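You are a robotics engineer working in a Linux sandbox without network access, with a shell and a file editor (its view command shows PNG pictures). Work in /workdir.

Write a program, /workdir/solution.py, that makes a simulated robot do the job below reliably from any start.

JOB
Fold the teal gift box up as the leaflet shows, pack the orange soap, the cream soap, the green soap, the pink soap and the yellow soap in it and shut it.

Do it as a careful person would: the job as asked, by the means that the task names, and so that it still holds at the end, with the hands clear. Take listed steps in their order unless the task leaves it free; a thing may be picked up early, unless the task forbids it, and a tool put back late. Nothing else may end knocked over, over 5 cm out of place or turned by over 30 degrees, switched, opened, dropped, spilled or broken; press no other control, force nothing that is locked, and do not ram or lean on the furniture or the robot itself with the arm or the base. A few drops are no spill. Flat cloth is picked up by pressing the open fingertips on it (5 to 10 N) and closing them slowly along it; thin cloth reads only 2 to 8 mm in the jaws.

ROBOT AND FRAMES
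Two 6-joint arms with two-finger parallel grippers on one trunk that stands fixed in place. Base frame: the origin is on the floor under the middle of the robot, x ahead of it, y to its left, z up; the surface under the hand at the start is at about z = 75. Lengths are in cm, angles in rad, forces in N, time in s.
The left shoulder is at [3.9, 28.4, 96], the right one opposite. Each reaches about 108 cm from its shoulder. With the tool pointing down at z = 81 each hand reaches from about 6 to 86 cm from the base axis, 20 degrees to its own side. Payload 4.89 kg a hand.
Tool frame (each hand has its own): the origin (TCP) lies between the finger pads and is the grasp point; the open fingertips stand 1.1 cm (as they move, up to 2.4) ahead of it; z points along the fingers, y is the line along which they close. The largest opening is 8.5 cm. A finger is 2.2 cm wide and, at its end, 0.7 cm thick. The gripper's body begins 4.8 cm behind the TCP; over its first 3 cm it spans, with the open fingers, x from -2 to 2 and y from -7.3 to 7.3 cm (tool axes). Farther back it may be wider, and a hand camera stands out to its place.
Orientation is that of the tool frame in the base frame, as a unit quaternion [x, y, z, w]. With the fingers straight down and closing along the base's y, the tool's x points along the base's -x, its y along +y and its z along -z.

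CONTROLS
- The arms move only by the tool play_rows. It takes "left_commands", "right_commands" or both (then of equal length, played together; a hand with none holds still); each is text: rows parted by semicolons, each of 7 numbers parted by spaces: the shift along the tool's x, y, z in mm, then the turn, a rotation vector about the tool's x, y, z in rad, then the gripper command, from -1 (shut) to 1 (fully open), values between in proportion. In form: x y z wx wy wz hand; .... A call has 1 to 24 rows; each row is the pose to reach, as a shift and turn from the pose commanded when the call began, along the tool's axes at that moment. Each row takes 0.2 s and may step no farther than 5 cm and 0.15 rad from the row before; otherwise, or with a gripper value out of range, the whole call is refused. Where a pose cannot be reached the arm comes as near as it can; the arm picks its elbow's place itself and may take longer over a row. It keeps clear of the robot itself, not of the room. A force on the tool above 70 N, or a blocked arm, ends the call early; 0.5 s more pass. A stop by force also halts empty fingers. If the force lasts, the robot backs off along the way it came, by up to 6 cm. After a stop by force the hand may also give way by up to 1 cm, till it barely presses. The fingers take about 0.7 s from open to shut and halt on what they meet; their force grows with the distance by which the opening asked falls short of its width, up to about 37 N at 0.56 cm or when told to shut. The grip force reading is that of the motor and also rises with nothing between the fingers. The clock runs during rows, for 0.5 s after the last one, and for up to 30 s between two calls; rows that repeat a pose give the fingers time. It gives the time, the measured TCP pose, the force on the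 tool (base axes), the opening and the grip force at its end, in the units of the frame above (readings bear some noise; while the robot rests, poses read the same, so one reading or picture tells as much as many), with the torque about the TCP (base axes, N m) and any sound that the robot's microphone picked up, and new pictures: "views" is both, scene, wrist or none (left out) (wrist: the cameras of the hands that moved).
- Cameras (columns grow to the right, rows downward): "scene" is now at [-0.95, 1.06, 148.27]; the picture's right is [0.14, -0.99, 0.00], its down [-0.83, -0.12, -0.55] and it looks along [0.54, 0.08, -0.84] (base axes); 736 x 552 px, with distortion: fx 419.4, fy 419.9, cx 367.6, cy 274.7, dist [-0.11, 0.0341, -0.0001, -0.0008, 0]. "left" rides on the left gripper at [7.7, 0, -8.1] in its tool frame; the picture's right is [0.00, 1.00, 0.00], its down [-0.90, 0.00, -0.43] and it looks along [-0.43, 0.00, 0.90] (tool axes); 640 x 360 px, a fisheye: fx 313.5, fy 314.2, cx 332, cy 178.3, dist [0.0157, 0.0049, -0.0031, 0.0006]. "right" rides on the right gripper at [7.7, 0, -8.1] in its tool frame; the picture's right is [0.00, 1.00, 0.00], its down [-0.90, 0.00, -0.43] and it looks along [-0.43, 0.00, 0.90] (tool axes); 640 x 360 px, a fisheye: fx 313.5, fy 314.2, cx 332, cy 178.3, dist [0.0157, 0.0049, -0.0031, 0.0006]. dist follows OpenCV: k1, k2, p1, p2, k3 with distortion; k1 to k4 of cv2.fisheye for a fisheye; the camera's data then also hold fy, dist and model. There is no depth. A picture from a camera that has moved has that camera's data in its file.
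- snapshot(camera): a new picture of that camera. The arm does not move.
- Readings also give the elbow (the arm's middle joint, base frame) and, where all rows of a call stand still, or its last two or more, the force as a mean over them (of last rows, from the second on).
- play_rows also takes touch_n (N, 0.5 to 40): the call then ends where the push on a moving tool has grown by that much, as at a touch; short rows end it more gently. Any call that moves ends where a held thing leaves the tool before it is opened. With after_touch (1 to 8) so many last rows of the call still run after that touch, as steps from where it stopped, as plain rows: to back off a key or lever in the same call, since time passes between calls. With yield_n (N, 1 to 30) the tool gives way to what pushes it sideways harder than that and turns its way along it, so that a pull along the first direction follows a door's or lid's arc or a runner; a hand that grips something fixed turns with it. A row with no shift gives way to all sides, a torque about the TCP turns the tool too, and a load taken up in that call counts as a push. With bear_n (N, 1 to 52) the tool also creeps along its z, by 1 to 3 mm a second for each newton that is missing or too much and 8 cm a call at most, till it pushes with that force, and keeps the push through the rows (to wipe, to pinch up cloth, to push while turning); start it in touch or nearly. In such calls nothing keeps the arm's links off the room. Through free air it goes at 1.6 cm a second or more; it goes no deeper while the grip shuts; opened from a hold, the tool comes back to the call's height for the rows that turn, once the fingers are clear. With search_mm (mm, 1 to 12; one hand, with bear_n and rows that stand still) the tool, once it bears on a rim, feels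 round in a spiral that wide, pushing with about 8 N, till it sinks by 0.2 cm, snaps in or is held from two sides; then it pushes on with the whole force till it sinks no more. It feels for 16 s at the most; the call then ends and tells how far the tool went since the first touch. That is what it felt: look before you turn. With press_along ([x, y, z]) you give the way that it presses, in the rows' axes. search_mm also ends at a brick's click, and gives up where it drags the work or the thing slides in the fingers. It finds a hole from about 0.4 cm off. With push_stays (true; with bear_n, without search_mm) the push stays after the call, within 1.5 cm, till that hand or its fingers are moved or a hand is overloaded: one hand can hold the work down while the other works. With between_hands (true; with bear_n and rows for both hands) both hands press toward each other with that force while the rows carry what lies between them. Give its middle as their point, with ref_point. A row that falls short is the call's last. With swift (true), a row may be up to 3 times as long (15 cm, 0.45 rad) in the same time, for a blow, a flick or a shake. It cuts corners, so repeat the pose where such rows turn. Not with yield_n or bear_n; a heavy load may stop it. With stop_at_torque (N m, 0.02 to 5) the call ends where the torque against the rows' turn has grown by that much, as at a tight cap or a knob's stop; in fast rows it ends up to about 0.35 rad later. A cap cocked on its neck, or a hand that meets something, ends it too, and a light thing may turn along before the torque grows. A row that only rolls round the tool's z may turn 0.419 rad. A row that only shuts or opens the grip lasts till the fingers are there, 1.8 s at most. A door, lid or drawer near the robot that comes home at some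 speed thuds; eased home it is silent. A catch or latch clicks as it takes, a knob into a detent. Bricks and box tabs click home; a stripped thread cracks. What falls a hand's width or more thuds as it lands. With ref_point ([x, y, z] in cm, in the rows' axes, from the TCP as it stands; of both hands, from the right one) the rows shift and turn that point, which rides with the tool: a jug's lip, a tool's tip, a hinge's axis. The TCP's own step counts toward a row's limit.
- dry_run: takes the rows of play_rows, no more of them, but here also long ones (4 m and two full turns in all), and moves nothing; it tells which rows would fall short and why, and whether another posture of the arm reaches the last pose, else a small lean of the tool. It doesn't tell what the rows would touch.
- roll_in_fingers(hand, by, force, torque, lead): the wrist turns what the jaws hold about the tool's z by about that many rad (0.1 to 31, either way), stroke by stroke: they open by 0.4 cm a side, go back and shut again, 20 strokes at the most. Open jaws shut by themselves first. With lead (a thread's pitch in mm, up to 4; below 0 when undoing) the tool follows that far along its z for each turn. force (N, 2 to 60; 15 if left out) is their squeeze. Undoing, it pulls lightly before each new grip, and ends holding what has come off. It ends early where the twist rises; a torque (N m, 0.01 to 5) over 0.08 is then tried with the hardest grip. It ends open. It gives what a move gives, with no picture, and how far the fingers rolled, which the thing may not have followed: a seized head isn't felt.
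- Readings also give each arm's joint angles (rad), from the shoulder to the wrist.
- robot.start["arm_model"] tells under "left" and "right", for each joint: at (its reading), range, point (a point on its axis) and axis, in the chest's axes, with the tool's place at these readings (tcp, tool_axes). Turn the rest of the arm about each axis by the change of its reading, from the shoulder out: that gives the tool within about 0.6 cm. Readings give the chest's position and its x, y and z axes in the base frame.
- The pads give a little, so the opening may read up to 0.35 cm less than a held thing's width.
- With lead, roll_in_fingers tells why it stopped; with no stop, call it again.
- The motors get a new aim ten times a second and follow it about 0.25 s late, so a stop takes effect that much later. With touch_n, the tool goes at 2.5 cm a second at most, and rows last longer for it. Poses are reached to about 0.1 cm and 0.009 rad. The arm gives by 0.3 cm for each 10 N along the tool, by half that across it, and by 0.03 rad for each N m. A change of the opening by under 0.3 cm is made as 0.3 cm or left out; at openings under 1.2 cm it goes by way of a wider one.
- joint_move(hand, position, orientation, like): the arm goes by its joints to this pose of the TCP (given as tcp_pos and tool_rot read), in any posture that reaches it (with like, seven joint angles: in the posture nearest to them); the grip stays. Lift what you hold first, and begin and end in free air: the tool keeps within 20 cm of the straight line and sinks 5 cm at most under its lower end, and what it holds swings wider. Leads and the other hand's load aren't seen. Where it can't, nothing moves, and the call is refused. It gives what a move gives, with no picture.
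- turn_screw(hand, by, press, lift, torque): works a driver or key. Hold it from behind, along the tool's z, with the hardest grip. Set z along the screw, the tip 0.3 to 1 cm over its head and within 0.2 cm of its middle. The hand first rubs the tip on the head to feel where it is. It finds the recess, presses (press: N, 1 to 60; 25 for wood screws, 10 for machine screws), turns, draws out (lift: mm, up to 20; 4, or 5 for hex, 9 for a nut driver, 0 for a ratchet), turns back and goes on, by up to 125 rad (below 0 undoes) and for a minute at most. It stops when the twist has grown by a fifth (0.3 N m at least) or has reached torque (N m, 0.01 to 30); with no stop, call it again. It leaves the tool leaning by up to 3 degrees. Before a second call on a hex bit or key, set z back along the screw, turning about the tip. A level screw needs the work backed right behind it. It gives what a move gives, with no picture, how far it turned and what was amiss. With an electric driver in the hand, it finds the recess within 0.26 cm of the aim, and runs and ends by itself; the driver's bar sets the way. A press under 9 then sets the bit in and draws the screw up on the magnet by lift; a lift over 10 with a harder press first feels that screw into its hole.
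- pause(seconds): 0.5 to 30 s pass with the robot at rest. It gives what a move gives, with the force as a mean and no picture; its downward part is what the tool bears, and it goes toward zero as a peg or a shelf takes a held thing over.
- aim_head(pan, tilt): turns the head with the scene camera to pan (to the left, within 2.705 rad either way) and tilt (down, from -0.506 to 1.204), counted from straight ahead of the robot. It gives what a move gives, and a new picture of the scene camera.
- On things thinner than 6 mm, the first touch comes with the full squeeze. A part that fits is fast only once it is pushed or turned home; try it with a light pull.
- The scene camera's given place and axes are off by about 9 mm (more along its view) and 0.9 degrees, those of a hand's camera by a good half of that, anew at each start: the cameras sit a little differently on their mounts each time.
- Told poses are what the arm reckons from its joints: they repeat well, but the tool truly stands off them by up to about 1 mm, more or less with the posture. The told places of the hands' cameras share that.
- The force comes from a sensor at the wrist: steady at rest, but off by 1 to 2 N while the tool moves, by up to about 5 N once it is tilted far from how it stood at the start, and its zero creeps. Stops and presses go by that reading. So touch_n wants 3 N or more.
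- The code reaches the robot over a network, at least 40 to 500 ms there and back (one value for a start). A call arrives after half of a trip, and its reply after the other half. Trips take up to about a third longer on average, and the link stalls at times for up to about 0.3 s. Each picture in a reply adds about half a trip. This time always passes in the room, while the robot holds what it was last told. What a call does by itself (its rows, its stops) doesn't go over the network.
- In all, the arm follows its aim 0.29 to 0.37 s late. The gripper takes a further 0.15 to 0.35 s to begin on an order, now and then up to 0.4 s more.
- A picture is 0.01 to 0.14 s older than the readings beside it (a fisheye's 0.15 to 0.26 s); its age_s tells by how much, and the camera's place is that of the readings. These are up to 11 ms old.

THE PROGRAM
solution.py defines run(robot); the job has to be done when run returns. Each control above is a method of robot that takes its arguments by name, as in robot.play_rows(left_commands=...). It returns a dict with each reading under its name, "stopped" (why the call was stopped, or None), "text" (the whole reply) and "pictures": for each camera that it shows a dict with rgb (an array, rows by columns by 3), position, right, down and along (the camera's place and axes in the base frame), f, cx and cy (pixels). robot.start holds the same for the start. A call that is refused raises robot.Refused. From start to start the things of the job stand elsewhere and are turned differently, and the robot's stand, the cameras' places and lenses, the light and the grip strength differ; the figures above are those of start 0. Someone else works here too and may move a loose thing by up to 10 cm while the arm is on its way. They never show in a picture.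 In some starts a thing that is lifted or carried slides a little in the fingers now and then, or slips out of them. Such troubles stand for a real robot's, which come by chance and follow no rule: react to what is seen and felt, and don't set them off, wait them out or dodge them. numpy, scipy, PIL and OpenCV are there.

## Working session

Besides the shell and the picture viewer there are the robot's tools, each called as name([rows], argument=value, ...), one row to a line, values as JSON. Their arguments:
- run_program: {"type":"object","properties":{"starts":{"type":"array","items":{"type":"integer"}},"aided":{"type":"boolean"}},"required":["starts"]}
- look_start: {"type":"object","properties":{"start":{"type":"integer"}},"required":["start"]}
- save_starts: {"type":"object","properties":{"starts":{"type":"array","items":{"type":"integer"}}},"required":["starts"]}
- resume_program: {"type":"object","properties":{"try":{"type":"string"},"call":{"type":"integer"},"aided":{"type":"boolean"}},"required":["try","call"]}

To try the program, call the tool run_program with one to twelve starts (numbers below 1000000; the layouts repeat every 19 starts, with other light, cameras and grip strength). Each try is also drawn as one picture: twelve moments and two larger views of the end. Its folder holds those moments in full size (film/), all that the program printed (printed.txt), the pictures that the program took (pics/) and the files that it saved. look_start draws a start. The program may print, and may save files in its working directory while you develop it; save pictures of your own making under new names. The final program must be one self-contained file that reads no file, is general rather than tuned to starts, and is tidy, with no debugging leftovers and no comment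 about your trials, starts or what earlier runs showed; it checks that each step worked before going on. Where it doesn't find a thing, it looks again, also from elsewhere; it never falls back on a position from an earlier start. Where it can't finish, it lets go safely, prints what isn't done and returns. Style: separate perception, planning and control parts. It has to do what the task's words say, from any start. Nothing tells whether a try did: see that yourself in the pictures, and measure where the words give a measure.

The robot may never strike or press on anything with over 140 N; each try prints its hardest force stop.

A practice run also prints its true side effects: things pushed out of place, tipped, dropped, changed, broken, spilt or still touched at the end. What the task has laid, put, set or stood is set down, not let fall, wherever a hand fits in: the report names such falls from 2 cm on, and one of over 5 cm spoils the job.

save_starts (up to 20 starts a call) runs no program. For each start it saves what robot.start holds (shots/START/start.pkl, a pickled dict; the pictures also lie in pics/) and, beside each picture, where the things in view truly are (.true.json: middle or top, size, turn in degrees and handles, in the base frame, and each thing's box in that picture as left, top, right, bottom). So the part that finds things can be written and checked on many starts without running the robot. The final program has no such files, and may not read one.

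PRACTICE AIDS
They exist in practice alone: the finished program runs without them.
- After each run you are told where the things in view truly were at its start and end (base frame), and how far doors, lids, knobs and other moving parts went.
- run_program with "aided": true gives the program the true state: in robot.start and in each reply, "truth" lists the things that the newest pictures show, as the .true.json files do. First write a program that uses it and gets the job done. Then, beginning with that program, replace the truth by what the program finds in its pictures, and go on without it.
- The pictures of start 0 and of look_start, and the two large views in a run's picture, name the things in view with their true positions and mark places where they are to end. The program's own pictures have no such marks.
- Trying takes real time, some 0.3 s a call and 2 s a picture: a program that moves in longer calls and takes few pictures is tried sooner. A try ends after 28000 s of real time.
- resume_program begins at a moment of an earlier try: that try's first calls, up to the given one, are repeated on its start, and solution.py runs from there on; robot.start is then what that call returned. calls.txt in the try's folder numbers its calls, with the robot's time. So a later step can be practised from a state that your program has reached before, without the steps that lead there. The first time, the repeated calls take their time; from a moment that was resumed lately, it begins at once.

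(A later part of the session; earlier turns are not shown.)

```bash
cd /workdir/runs && for d in 07[12]_start*; do echo "$d: $(grep -c 'Trying again' $d/printed.txt) | $(grep 'Trying again' $d/printed.txt | grep -v 'left the tool' | tr '\n' '/' | cut -c1-200) | $(tail -1 $d/printed.txt)"; done
```

```text
071_start100: 1 |  | The box is folded, packed and shut.
071_start101: 0 |  | The box is folded, packed and shut.
071_start102: 0 |  | The box is folded, packed and shut.
071_start103: 0 |  | The box is folded, packed and shut.
071_start104: 1 |  | The box is folded, packed and shut.
071_start105: 1 |  | The box is folded, packed and shut.
071_start106: 2 |  | The box is folded, packed and shut.
071_start95: 1 |  | The box is folded, packed and shut.
071_start96: 0 |  | The box is folded, packed and shut.
071_start97: 0 |  | The box is folded, packed and shut.
071_start98: 0 |  | The box is folded, packed and shut.
071_start99: 0 |  | The box is folded, packed and shut.
072_start107: 0 |  | The box is folded, packed and shut.
072_start108: 3 |  | The box is folded, packed and shut.
072_start109: 0 |  | The box is folded, packed and shut.
072_start110: 0 |  | The box is folded, packed and shut.
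072_start111: 0 |  | The box is folded, packed and shut.
072_start112: 0 |  | The box is folded, packed and shut.
072_start113: 0 |  | The box is folded, packed and shut.
072_start117: 0 |  | The box is folded, packed and shut.
072_start119: 0 |  | The box is folded, packed and shut.
072_start122: 0 |  | The box is folded, packed and shut.
072_start124: 0 |  | The box is folded, packed and shut.
072_start129: 1 |  | The box is folded, packed and shut.
```

```bash
cd /workdir/runs && python3 - <<'E'
import glob,os,json,numpy as np
for d in ['071_start101','071_start95','071_start100','071_start104','071_start105','071_start106','072_start108','072_start129']:
    fs=sorted(glob.glob(d+'/pics/*.png'))
    out=[]
    for f in fs:
        b=os.path.basename(f)[:-4]; n,c=b.split('_')
        out.append(n+c[0].upper())
    print(d,len(fs),' '.join(out))
E
cat 071_start95/pics/405_right.json | head -c 700
```

```text
071_start101 75 000L 000R 000S 007S 008S 014L 016L 019L 022L 026R 028R 031R 034R 038S 047R 063R 071L 086L 090R 097R 105L 114L 123L 130R 138R 146R 154R 185R 189R 195R 202L 214L 224L 230L 242L 246R 253R 265R 268L 275L 282L 285R 293L 304L 305R 308R 314R 319R 321R 328R 334R 335R 338R 340R 348R 354R 355R 358R 365R 372R 373R 376R 383R 389R 390R 394R 401R 407R 408R 411L 412R 423L 435R 436L 437R
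071_start95 82 000L 000R 000S 006S 007S 013L 015L 018L 021L 025R 027R 030R 033R 037S 048L 065L 071L 080L 088R 102R 104R 113R 122R 130L 138L 147L 150R 157R 165R 193R 197R 203R 211R 223R 234R 240L 253L 256R 260R 266R 272R 284R 287L 291R 297R 302R 310R 313L 315L 328R 329L 332R 339R 343R 350R 356R 358R 361R 368R 375R 381R 383R 386R 388R 395R 401R 402R 405R 413R 419R 420R 423R 425R 432R 439R 440R 443L 444R 454L 466R 467L 468R
071_start100 83 000L 000R 000S 006S 007S 012L 015L 017L 020L 024R 026R 029R 032R 036S 045L 053R 068R 072R 080R 087L 101L 103L 112L 120L 128R 136R 145R 148R 155R 162R 191R 195R 201R 209L 221L 232L 235R 242R 248L 260L 263R 270R 282R 285L 289R 295R 301L 309L 312R 318L 329L 330R 334R 340R 344R 351R 359R 365R 366R 369R 376R 383R 384R 387R 394R 400R 401R 404R 406R 414R 420R 421R 424R 426R 434R 440R 441R 444L 445R 456L 467R 468L 469R
071_start104 77 000L 000R 000S 006S 007S 013L 015L 018L 020L 024R 027R 029R 032R 036S 045R 060R 068L 082L 086R 093R 100L 109L 117L 125R 133R 142R 145R 152R 160R 190R 194L 200L 207R 219R 230R 236L 248L 251R 258R 270R 273L 279R 287R 290L 292L 305R 306L 309L 316L 319R 326R 332R 333R 337R 339R 346R 353R 359R 360R 363R 369R 375R 376R 379R 386R 393R 394R 396R 402R 408R 409R 412L 413R 424L 436R 437L 438R
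071_start105 86 000L 000R 000S 006S 007S 012L 015L 017L 020L 025R 028R 030R 033R 038S 048L 057R 073R 077R 084R 091L 105L 109L 116L 124L 132L 141L 149R 157R 165R 168L 175L 182R 210R 213R 220R 227R 240R 250R 253R 259R 267L 278L 282R 285R 291R 298R 309R 312L 316R 322R 328R 336R 339L 341L 354R 355L 358R 365R 369R 376R 382R 383R 386R 394R 400R 401R 404R 411R 417R 418R 422R 430R 432R 439R 445R 446R 449R 457R 463R 464R 467L 468R 479L 490R 491L 492R
071_start106 79 000L 000R 000S 006S 007S 012L 015L 017L 020L 024R 026R 029R 031R 035S 044R 060R 064R 072R 079L 093L 095L 104L 113L 121R 129R 138R 144R 177R 180R 187R 193L 206L 217L 224L 236L 239R 242R 249R 255R 268R 271L 278L 285L 289R 295L 306L 307R 310R 317R 321R 328R 334R 335R 338R 346R 352R 353R 356R 358R 366R 373R 380R 386R 387R 391R 398R 404R 405R 408R 410R 418R 424R 425R 428L 429R 440L 451R 452L 453R
072_start108 83 000L 000R 000S 006S 007S 013L 015L 018L 021L 025R 027R 030R 033R 037S 046R 062R 070L 084L 088R 095R 103L 112L 121L 129R 137R 146R 152R 185R 189R 195R 202L 214L 224L 231L 242L 246R 249R 255R 262R 274R 278L 284L 292L 295R 303L 313L 314R 318R 324R 328R 336R 342R 343R 346R 353R 361R 368R 374R 375R 378R 386R 392R 393R 396R 398R 405R 412R 413R 416R 418R 426R 428R 435R 442R 443R 445R 446R 449L 450R 460L 472R 473L 474R
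072_start129 85 000L 000R 000S 006S 007S 012L 015L 017L 020L 024R 026R 029R 031R 035S 044R 059R 068L 082L 086R 093R 100L 109L 117L 121R 127R 135R 143R 152R 155L 162L 170R 199R 202L 209L 216L 228L 238L 242R 248R 254L 266L 269R 276R 288R 291L 294R 300R 307L 314L 318R 325L 336L 337R 340R 346R 350R 353R 360R 366R 367R 370R 377R 384R 385R 388R 390R 398R 400R 408R 414R 415R 418R 425R 431R 432R 435R 443R 449R 450R 453L 454R 465L 476R 477L 478R
{"position": [49.14, -14.02, 90.86], "right": [0.194, 0.981, 0.0024], "down": [0.8855, -0.1762, 0.4298], "along": [0.4222, -0.0813, -0.9029], "f": 313.5, "cx": 332.0, "cy": 178.3, "fy": 314.2, "dist": [0.0157, 0.0049, -0.0031, 0.0006], "model": "fisheye", "age_s": 0.182}
```

```bash
cd /workdir/runs && python3 - <<'E'
import glob,os,cv2,numpy as np
first={'071_start95':332,'071_start100':334,'071_start104':309,'071_start105':358,'071_start106':310,'072_start108':318,'072_start129':340}
def sheet(ds,name):
    rows=[]
    for d in ds:
        fs=[f for f in sorted(glob.glob(d+'/pics/*_right.png')) if int(os.path.basename(f)[:3])>=first[d]][:-3]
        t=[]
        for f in fs:
            im=cv2.resize(cv2.imread(f),(224,126),interpolation=cv2.INTER_AREA)
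            cv2.putText(im,d[9:]+':'+os.path.basename(f)[:3],(3,14),0,0.5,(0,0,255),2); t.append(im)
        while len(t)%9: t.append(np.zeros((126,224,3),np.uint8))
        rows+=[np.hstack(t[i:i+9]) for i in range(0,len(t),9)]+[np.full((6,224*9,3),255,np.uint8)]
    cv2.imwrite('/workdir/dev/'+name,np.vstack(rows))
k=list(first)
sheet(k[:4],'slips_a.png'); sheet(k[4:],'slips_b.png')
E
```

```text
(no output)
```

View /workdir/dev/slips_a.png

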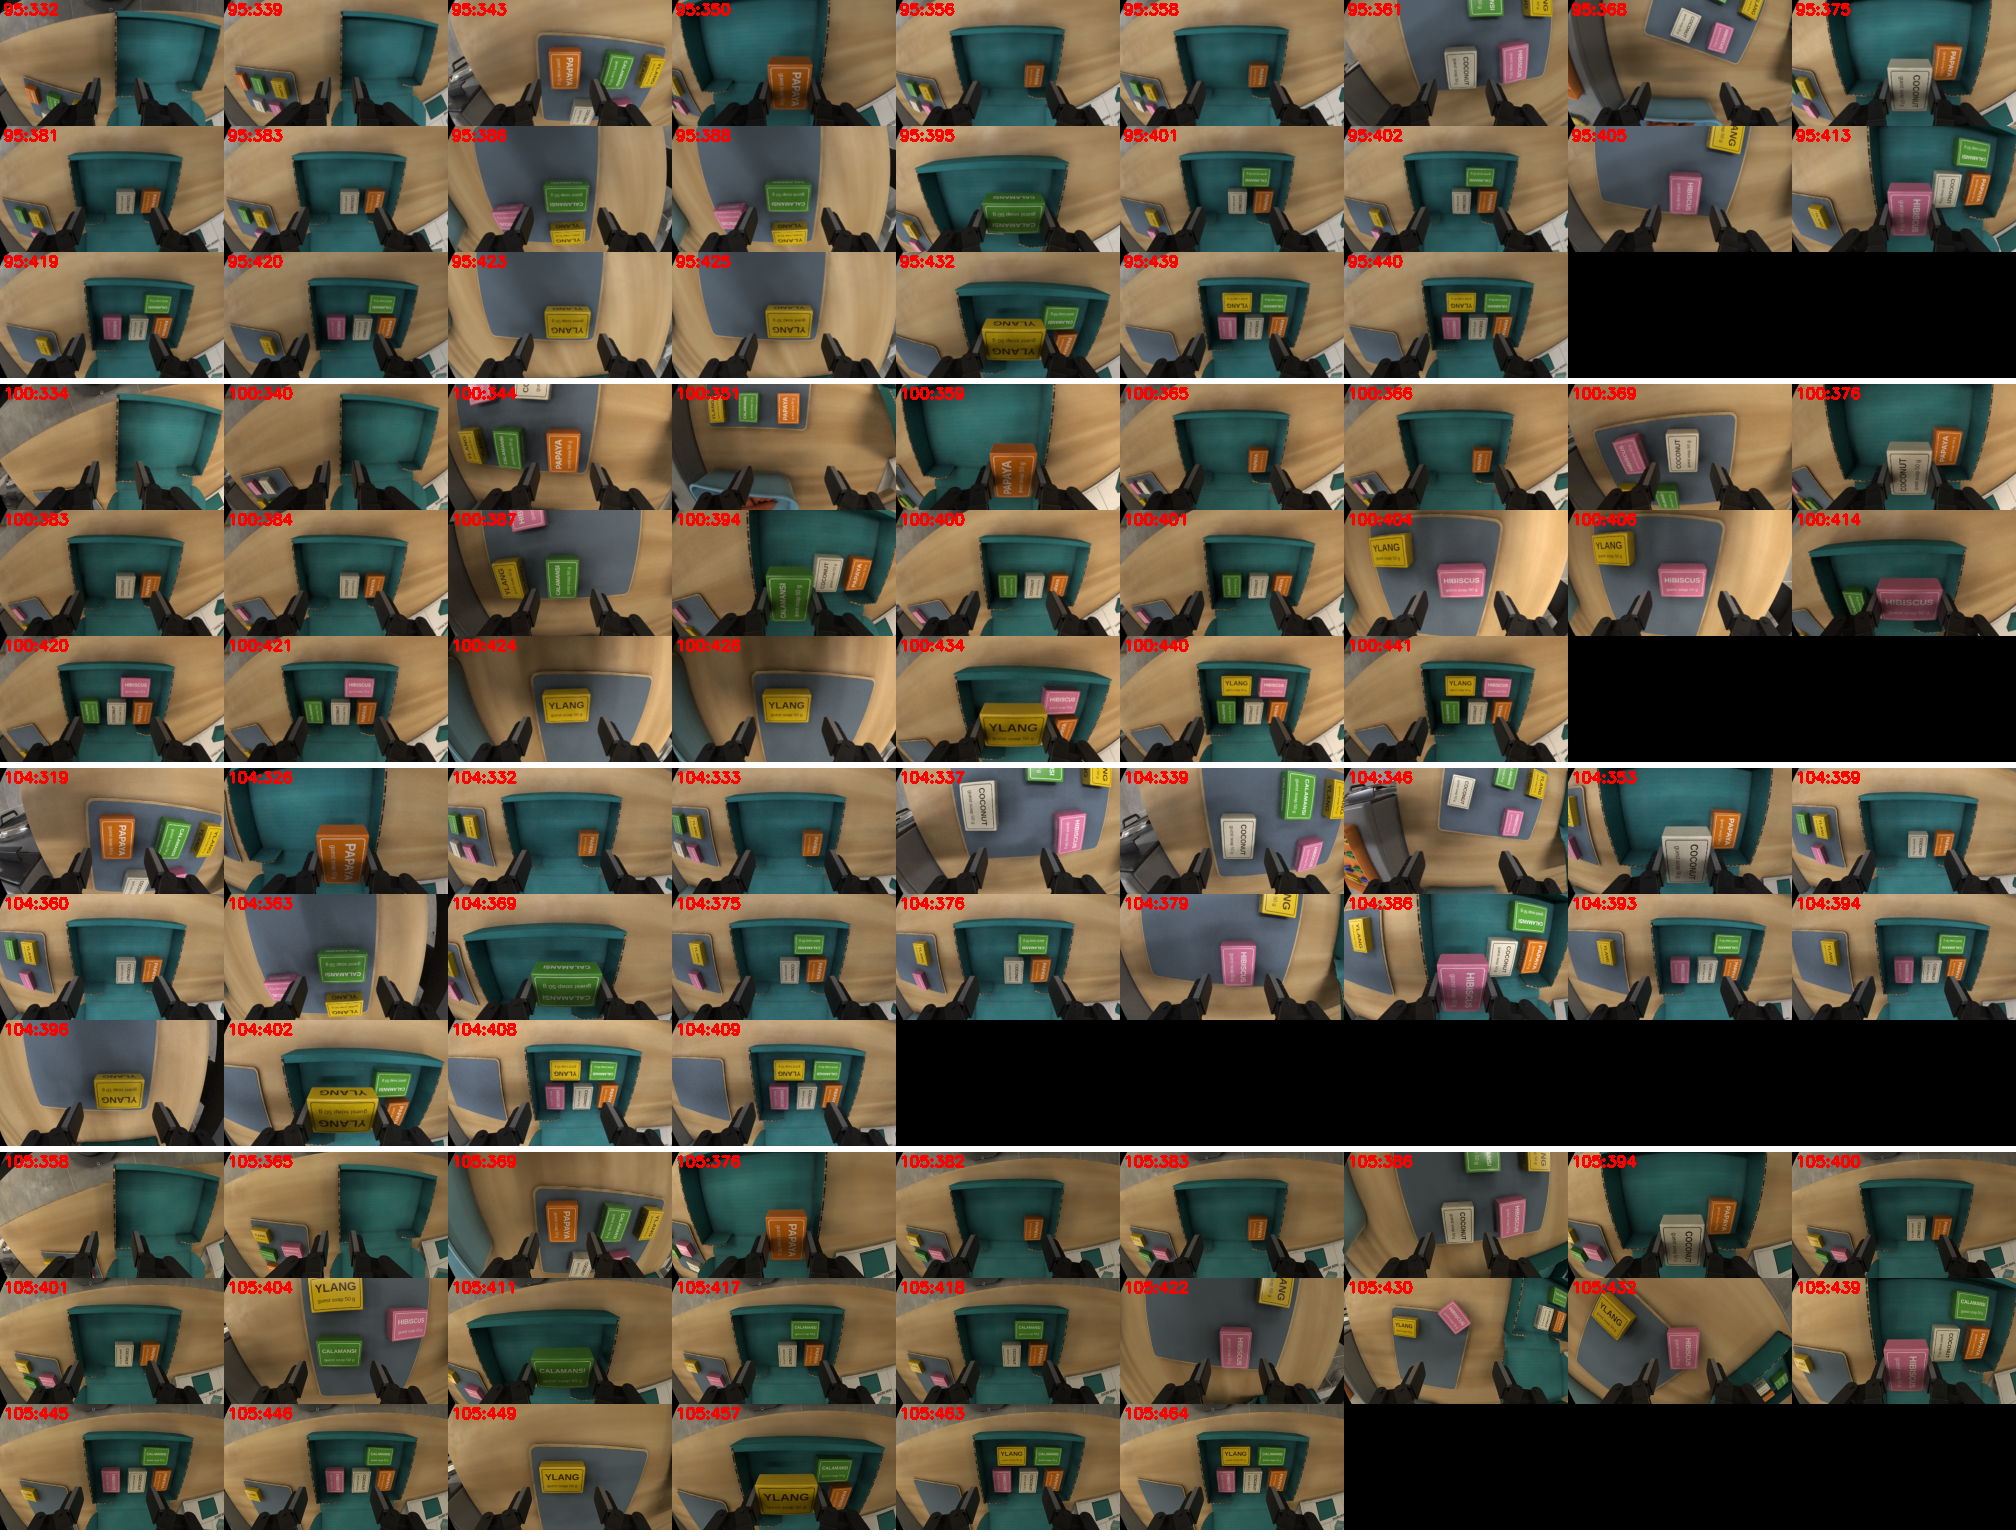

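View /workdir/dev/slips_b.png

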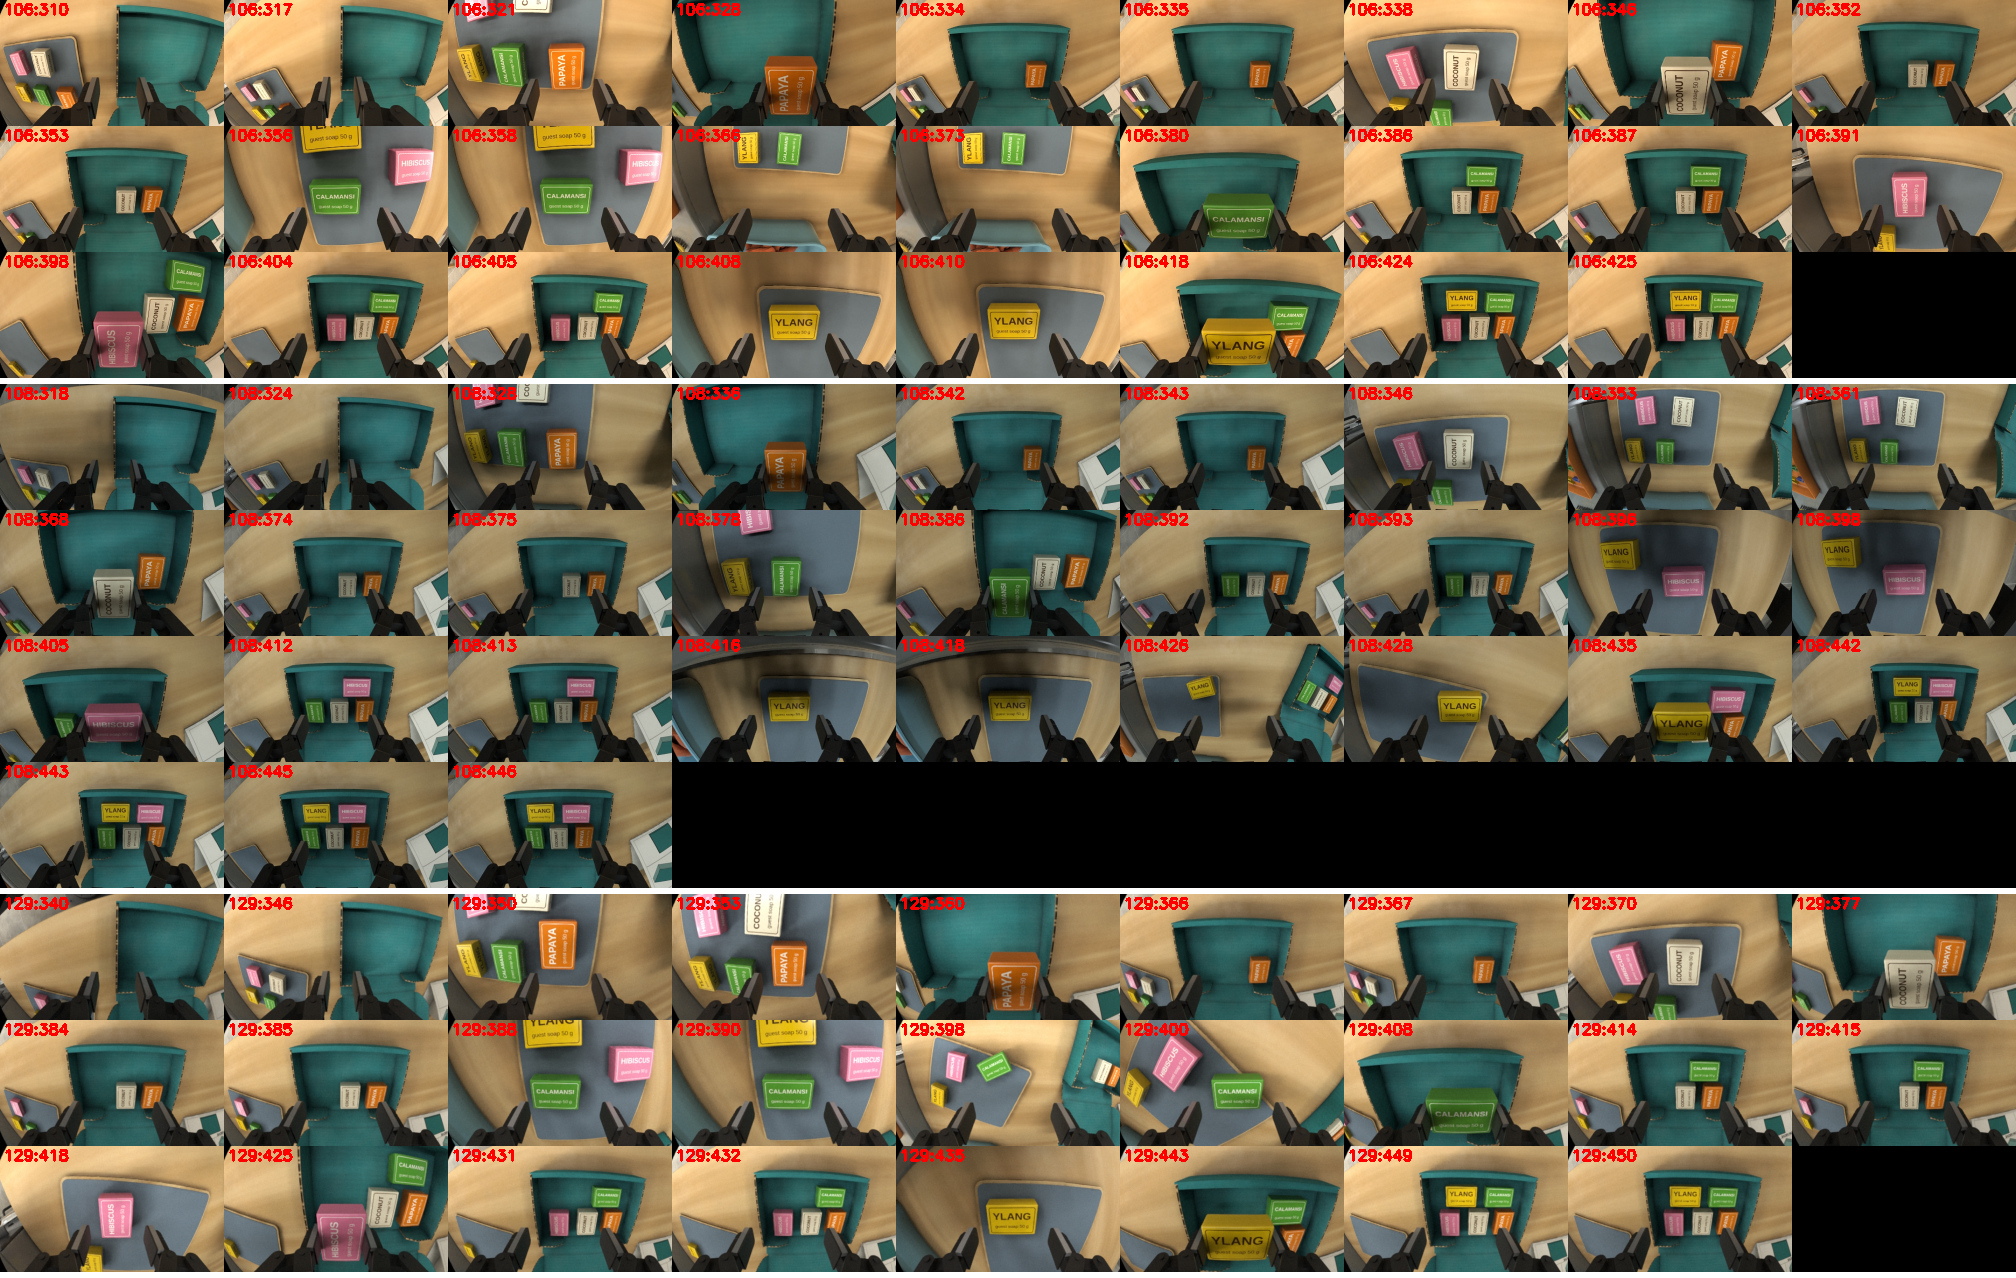

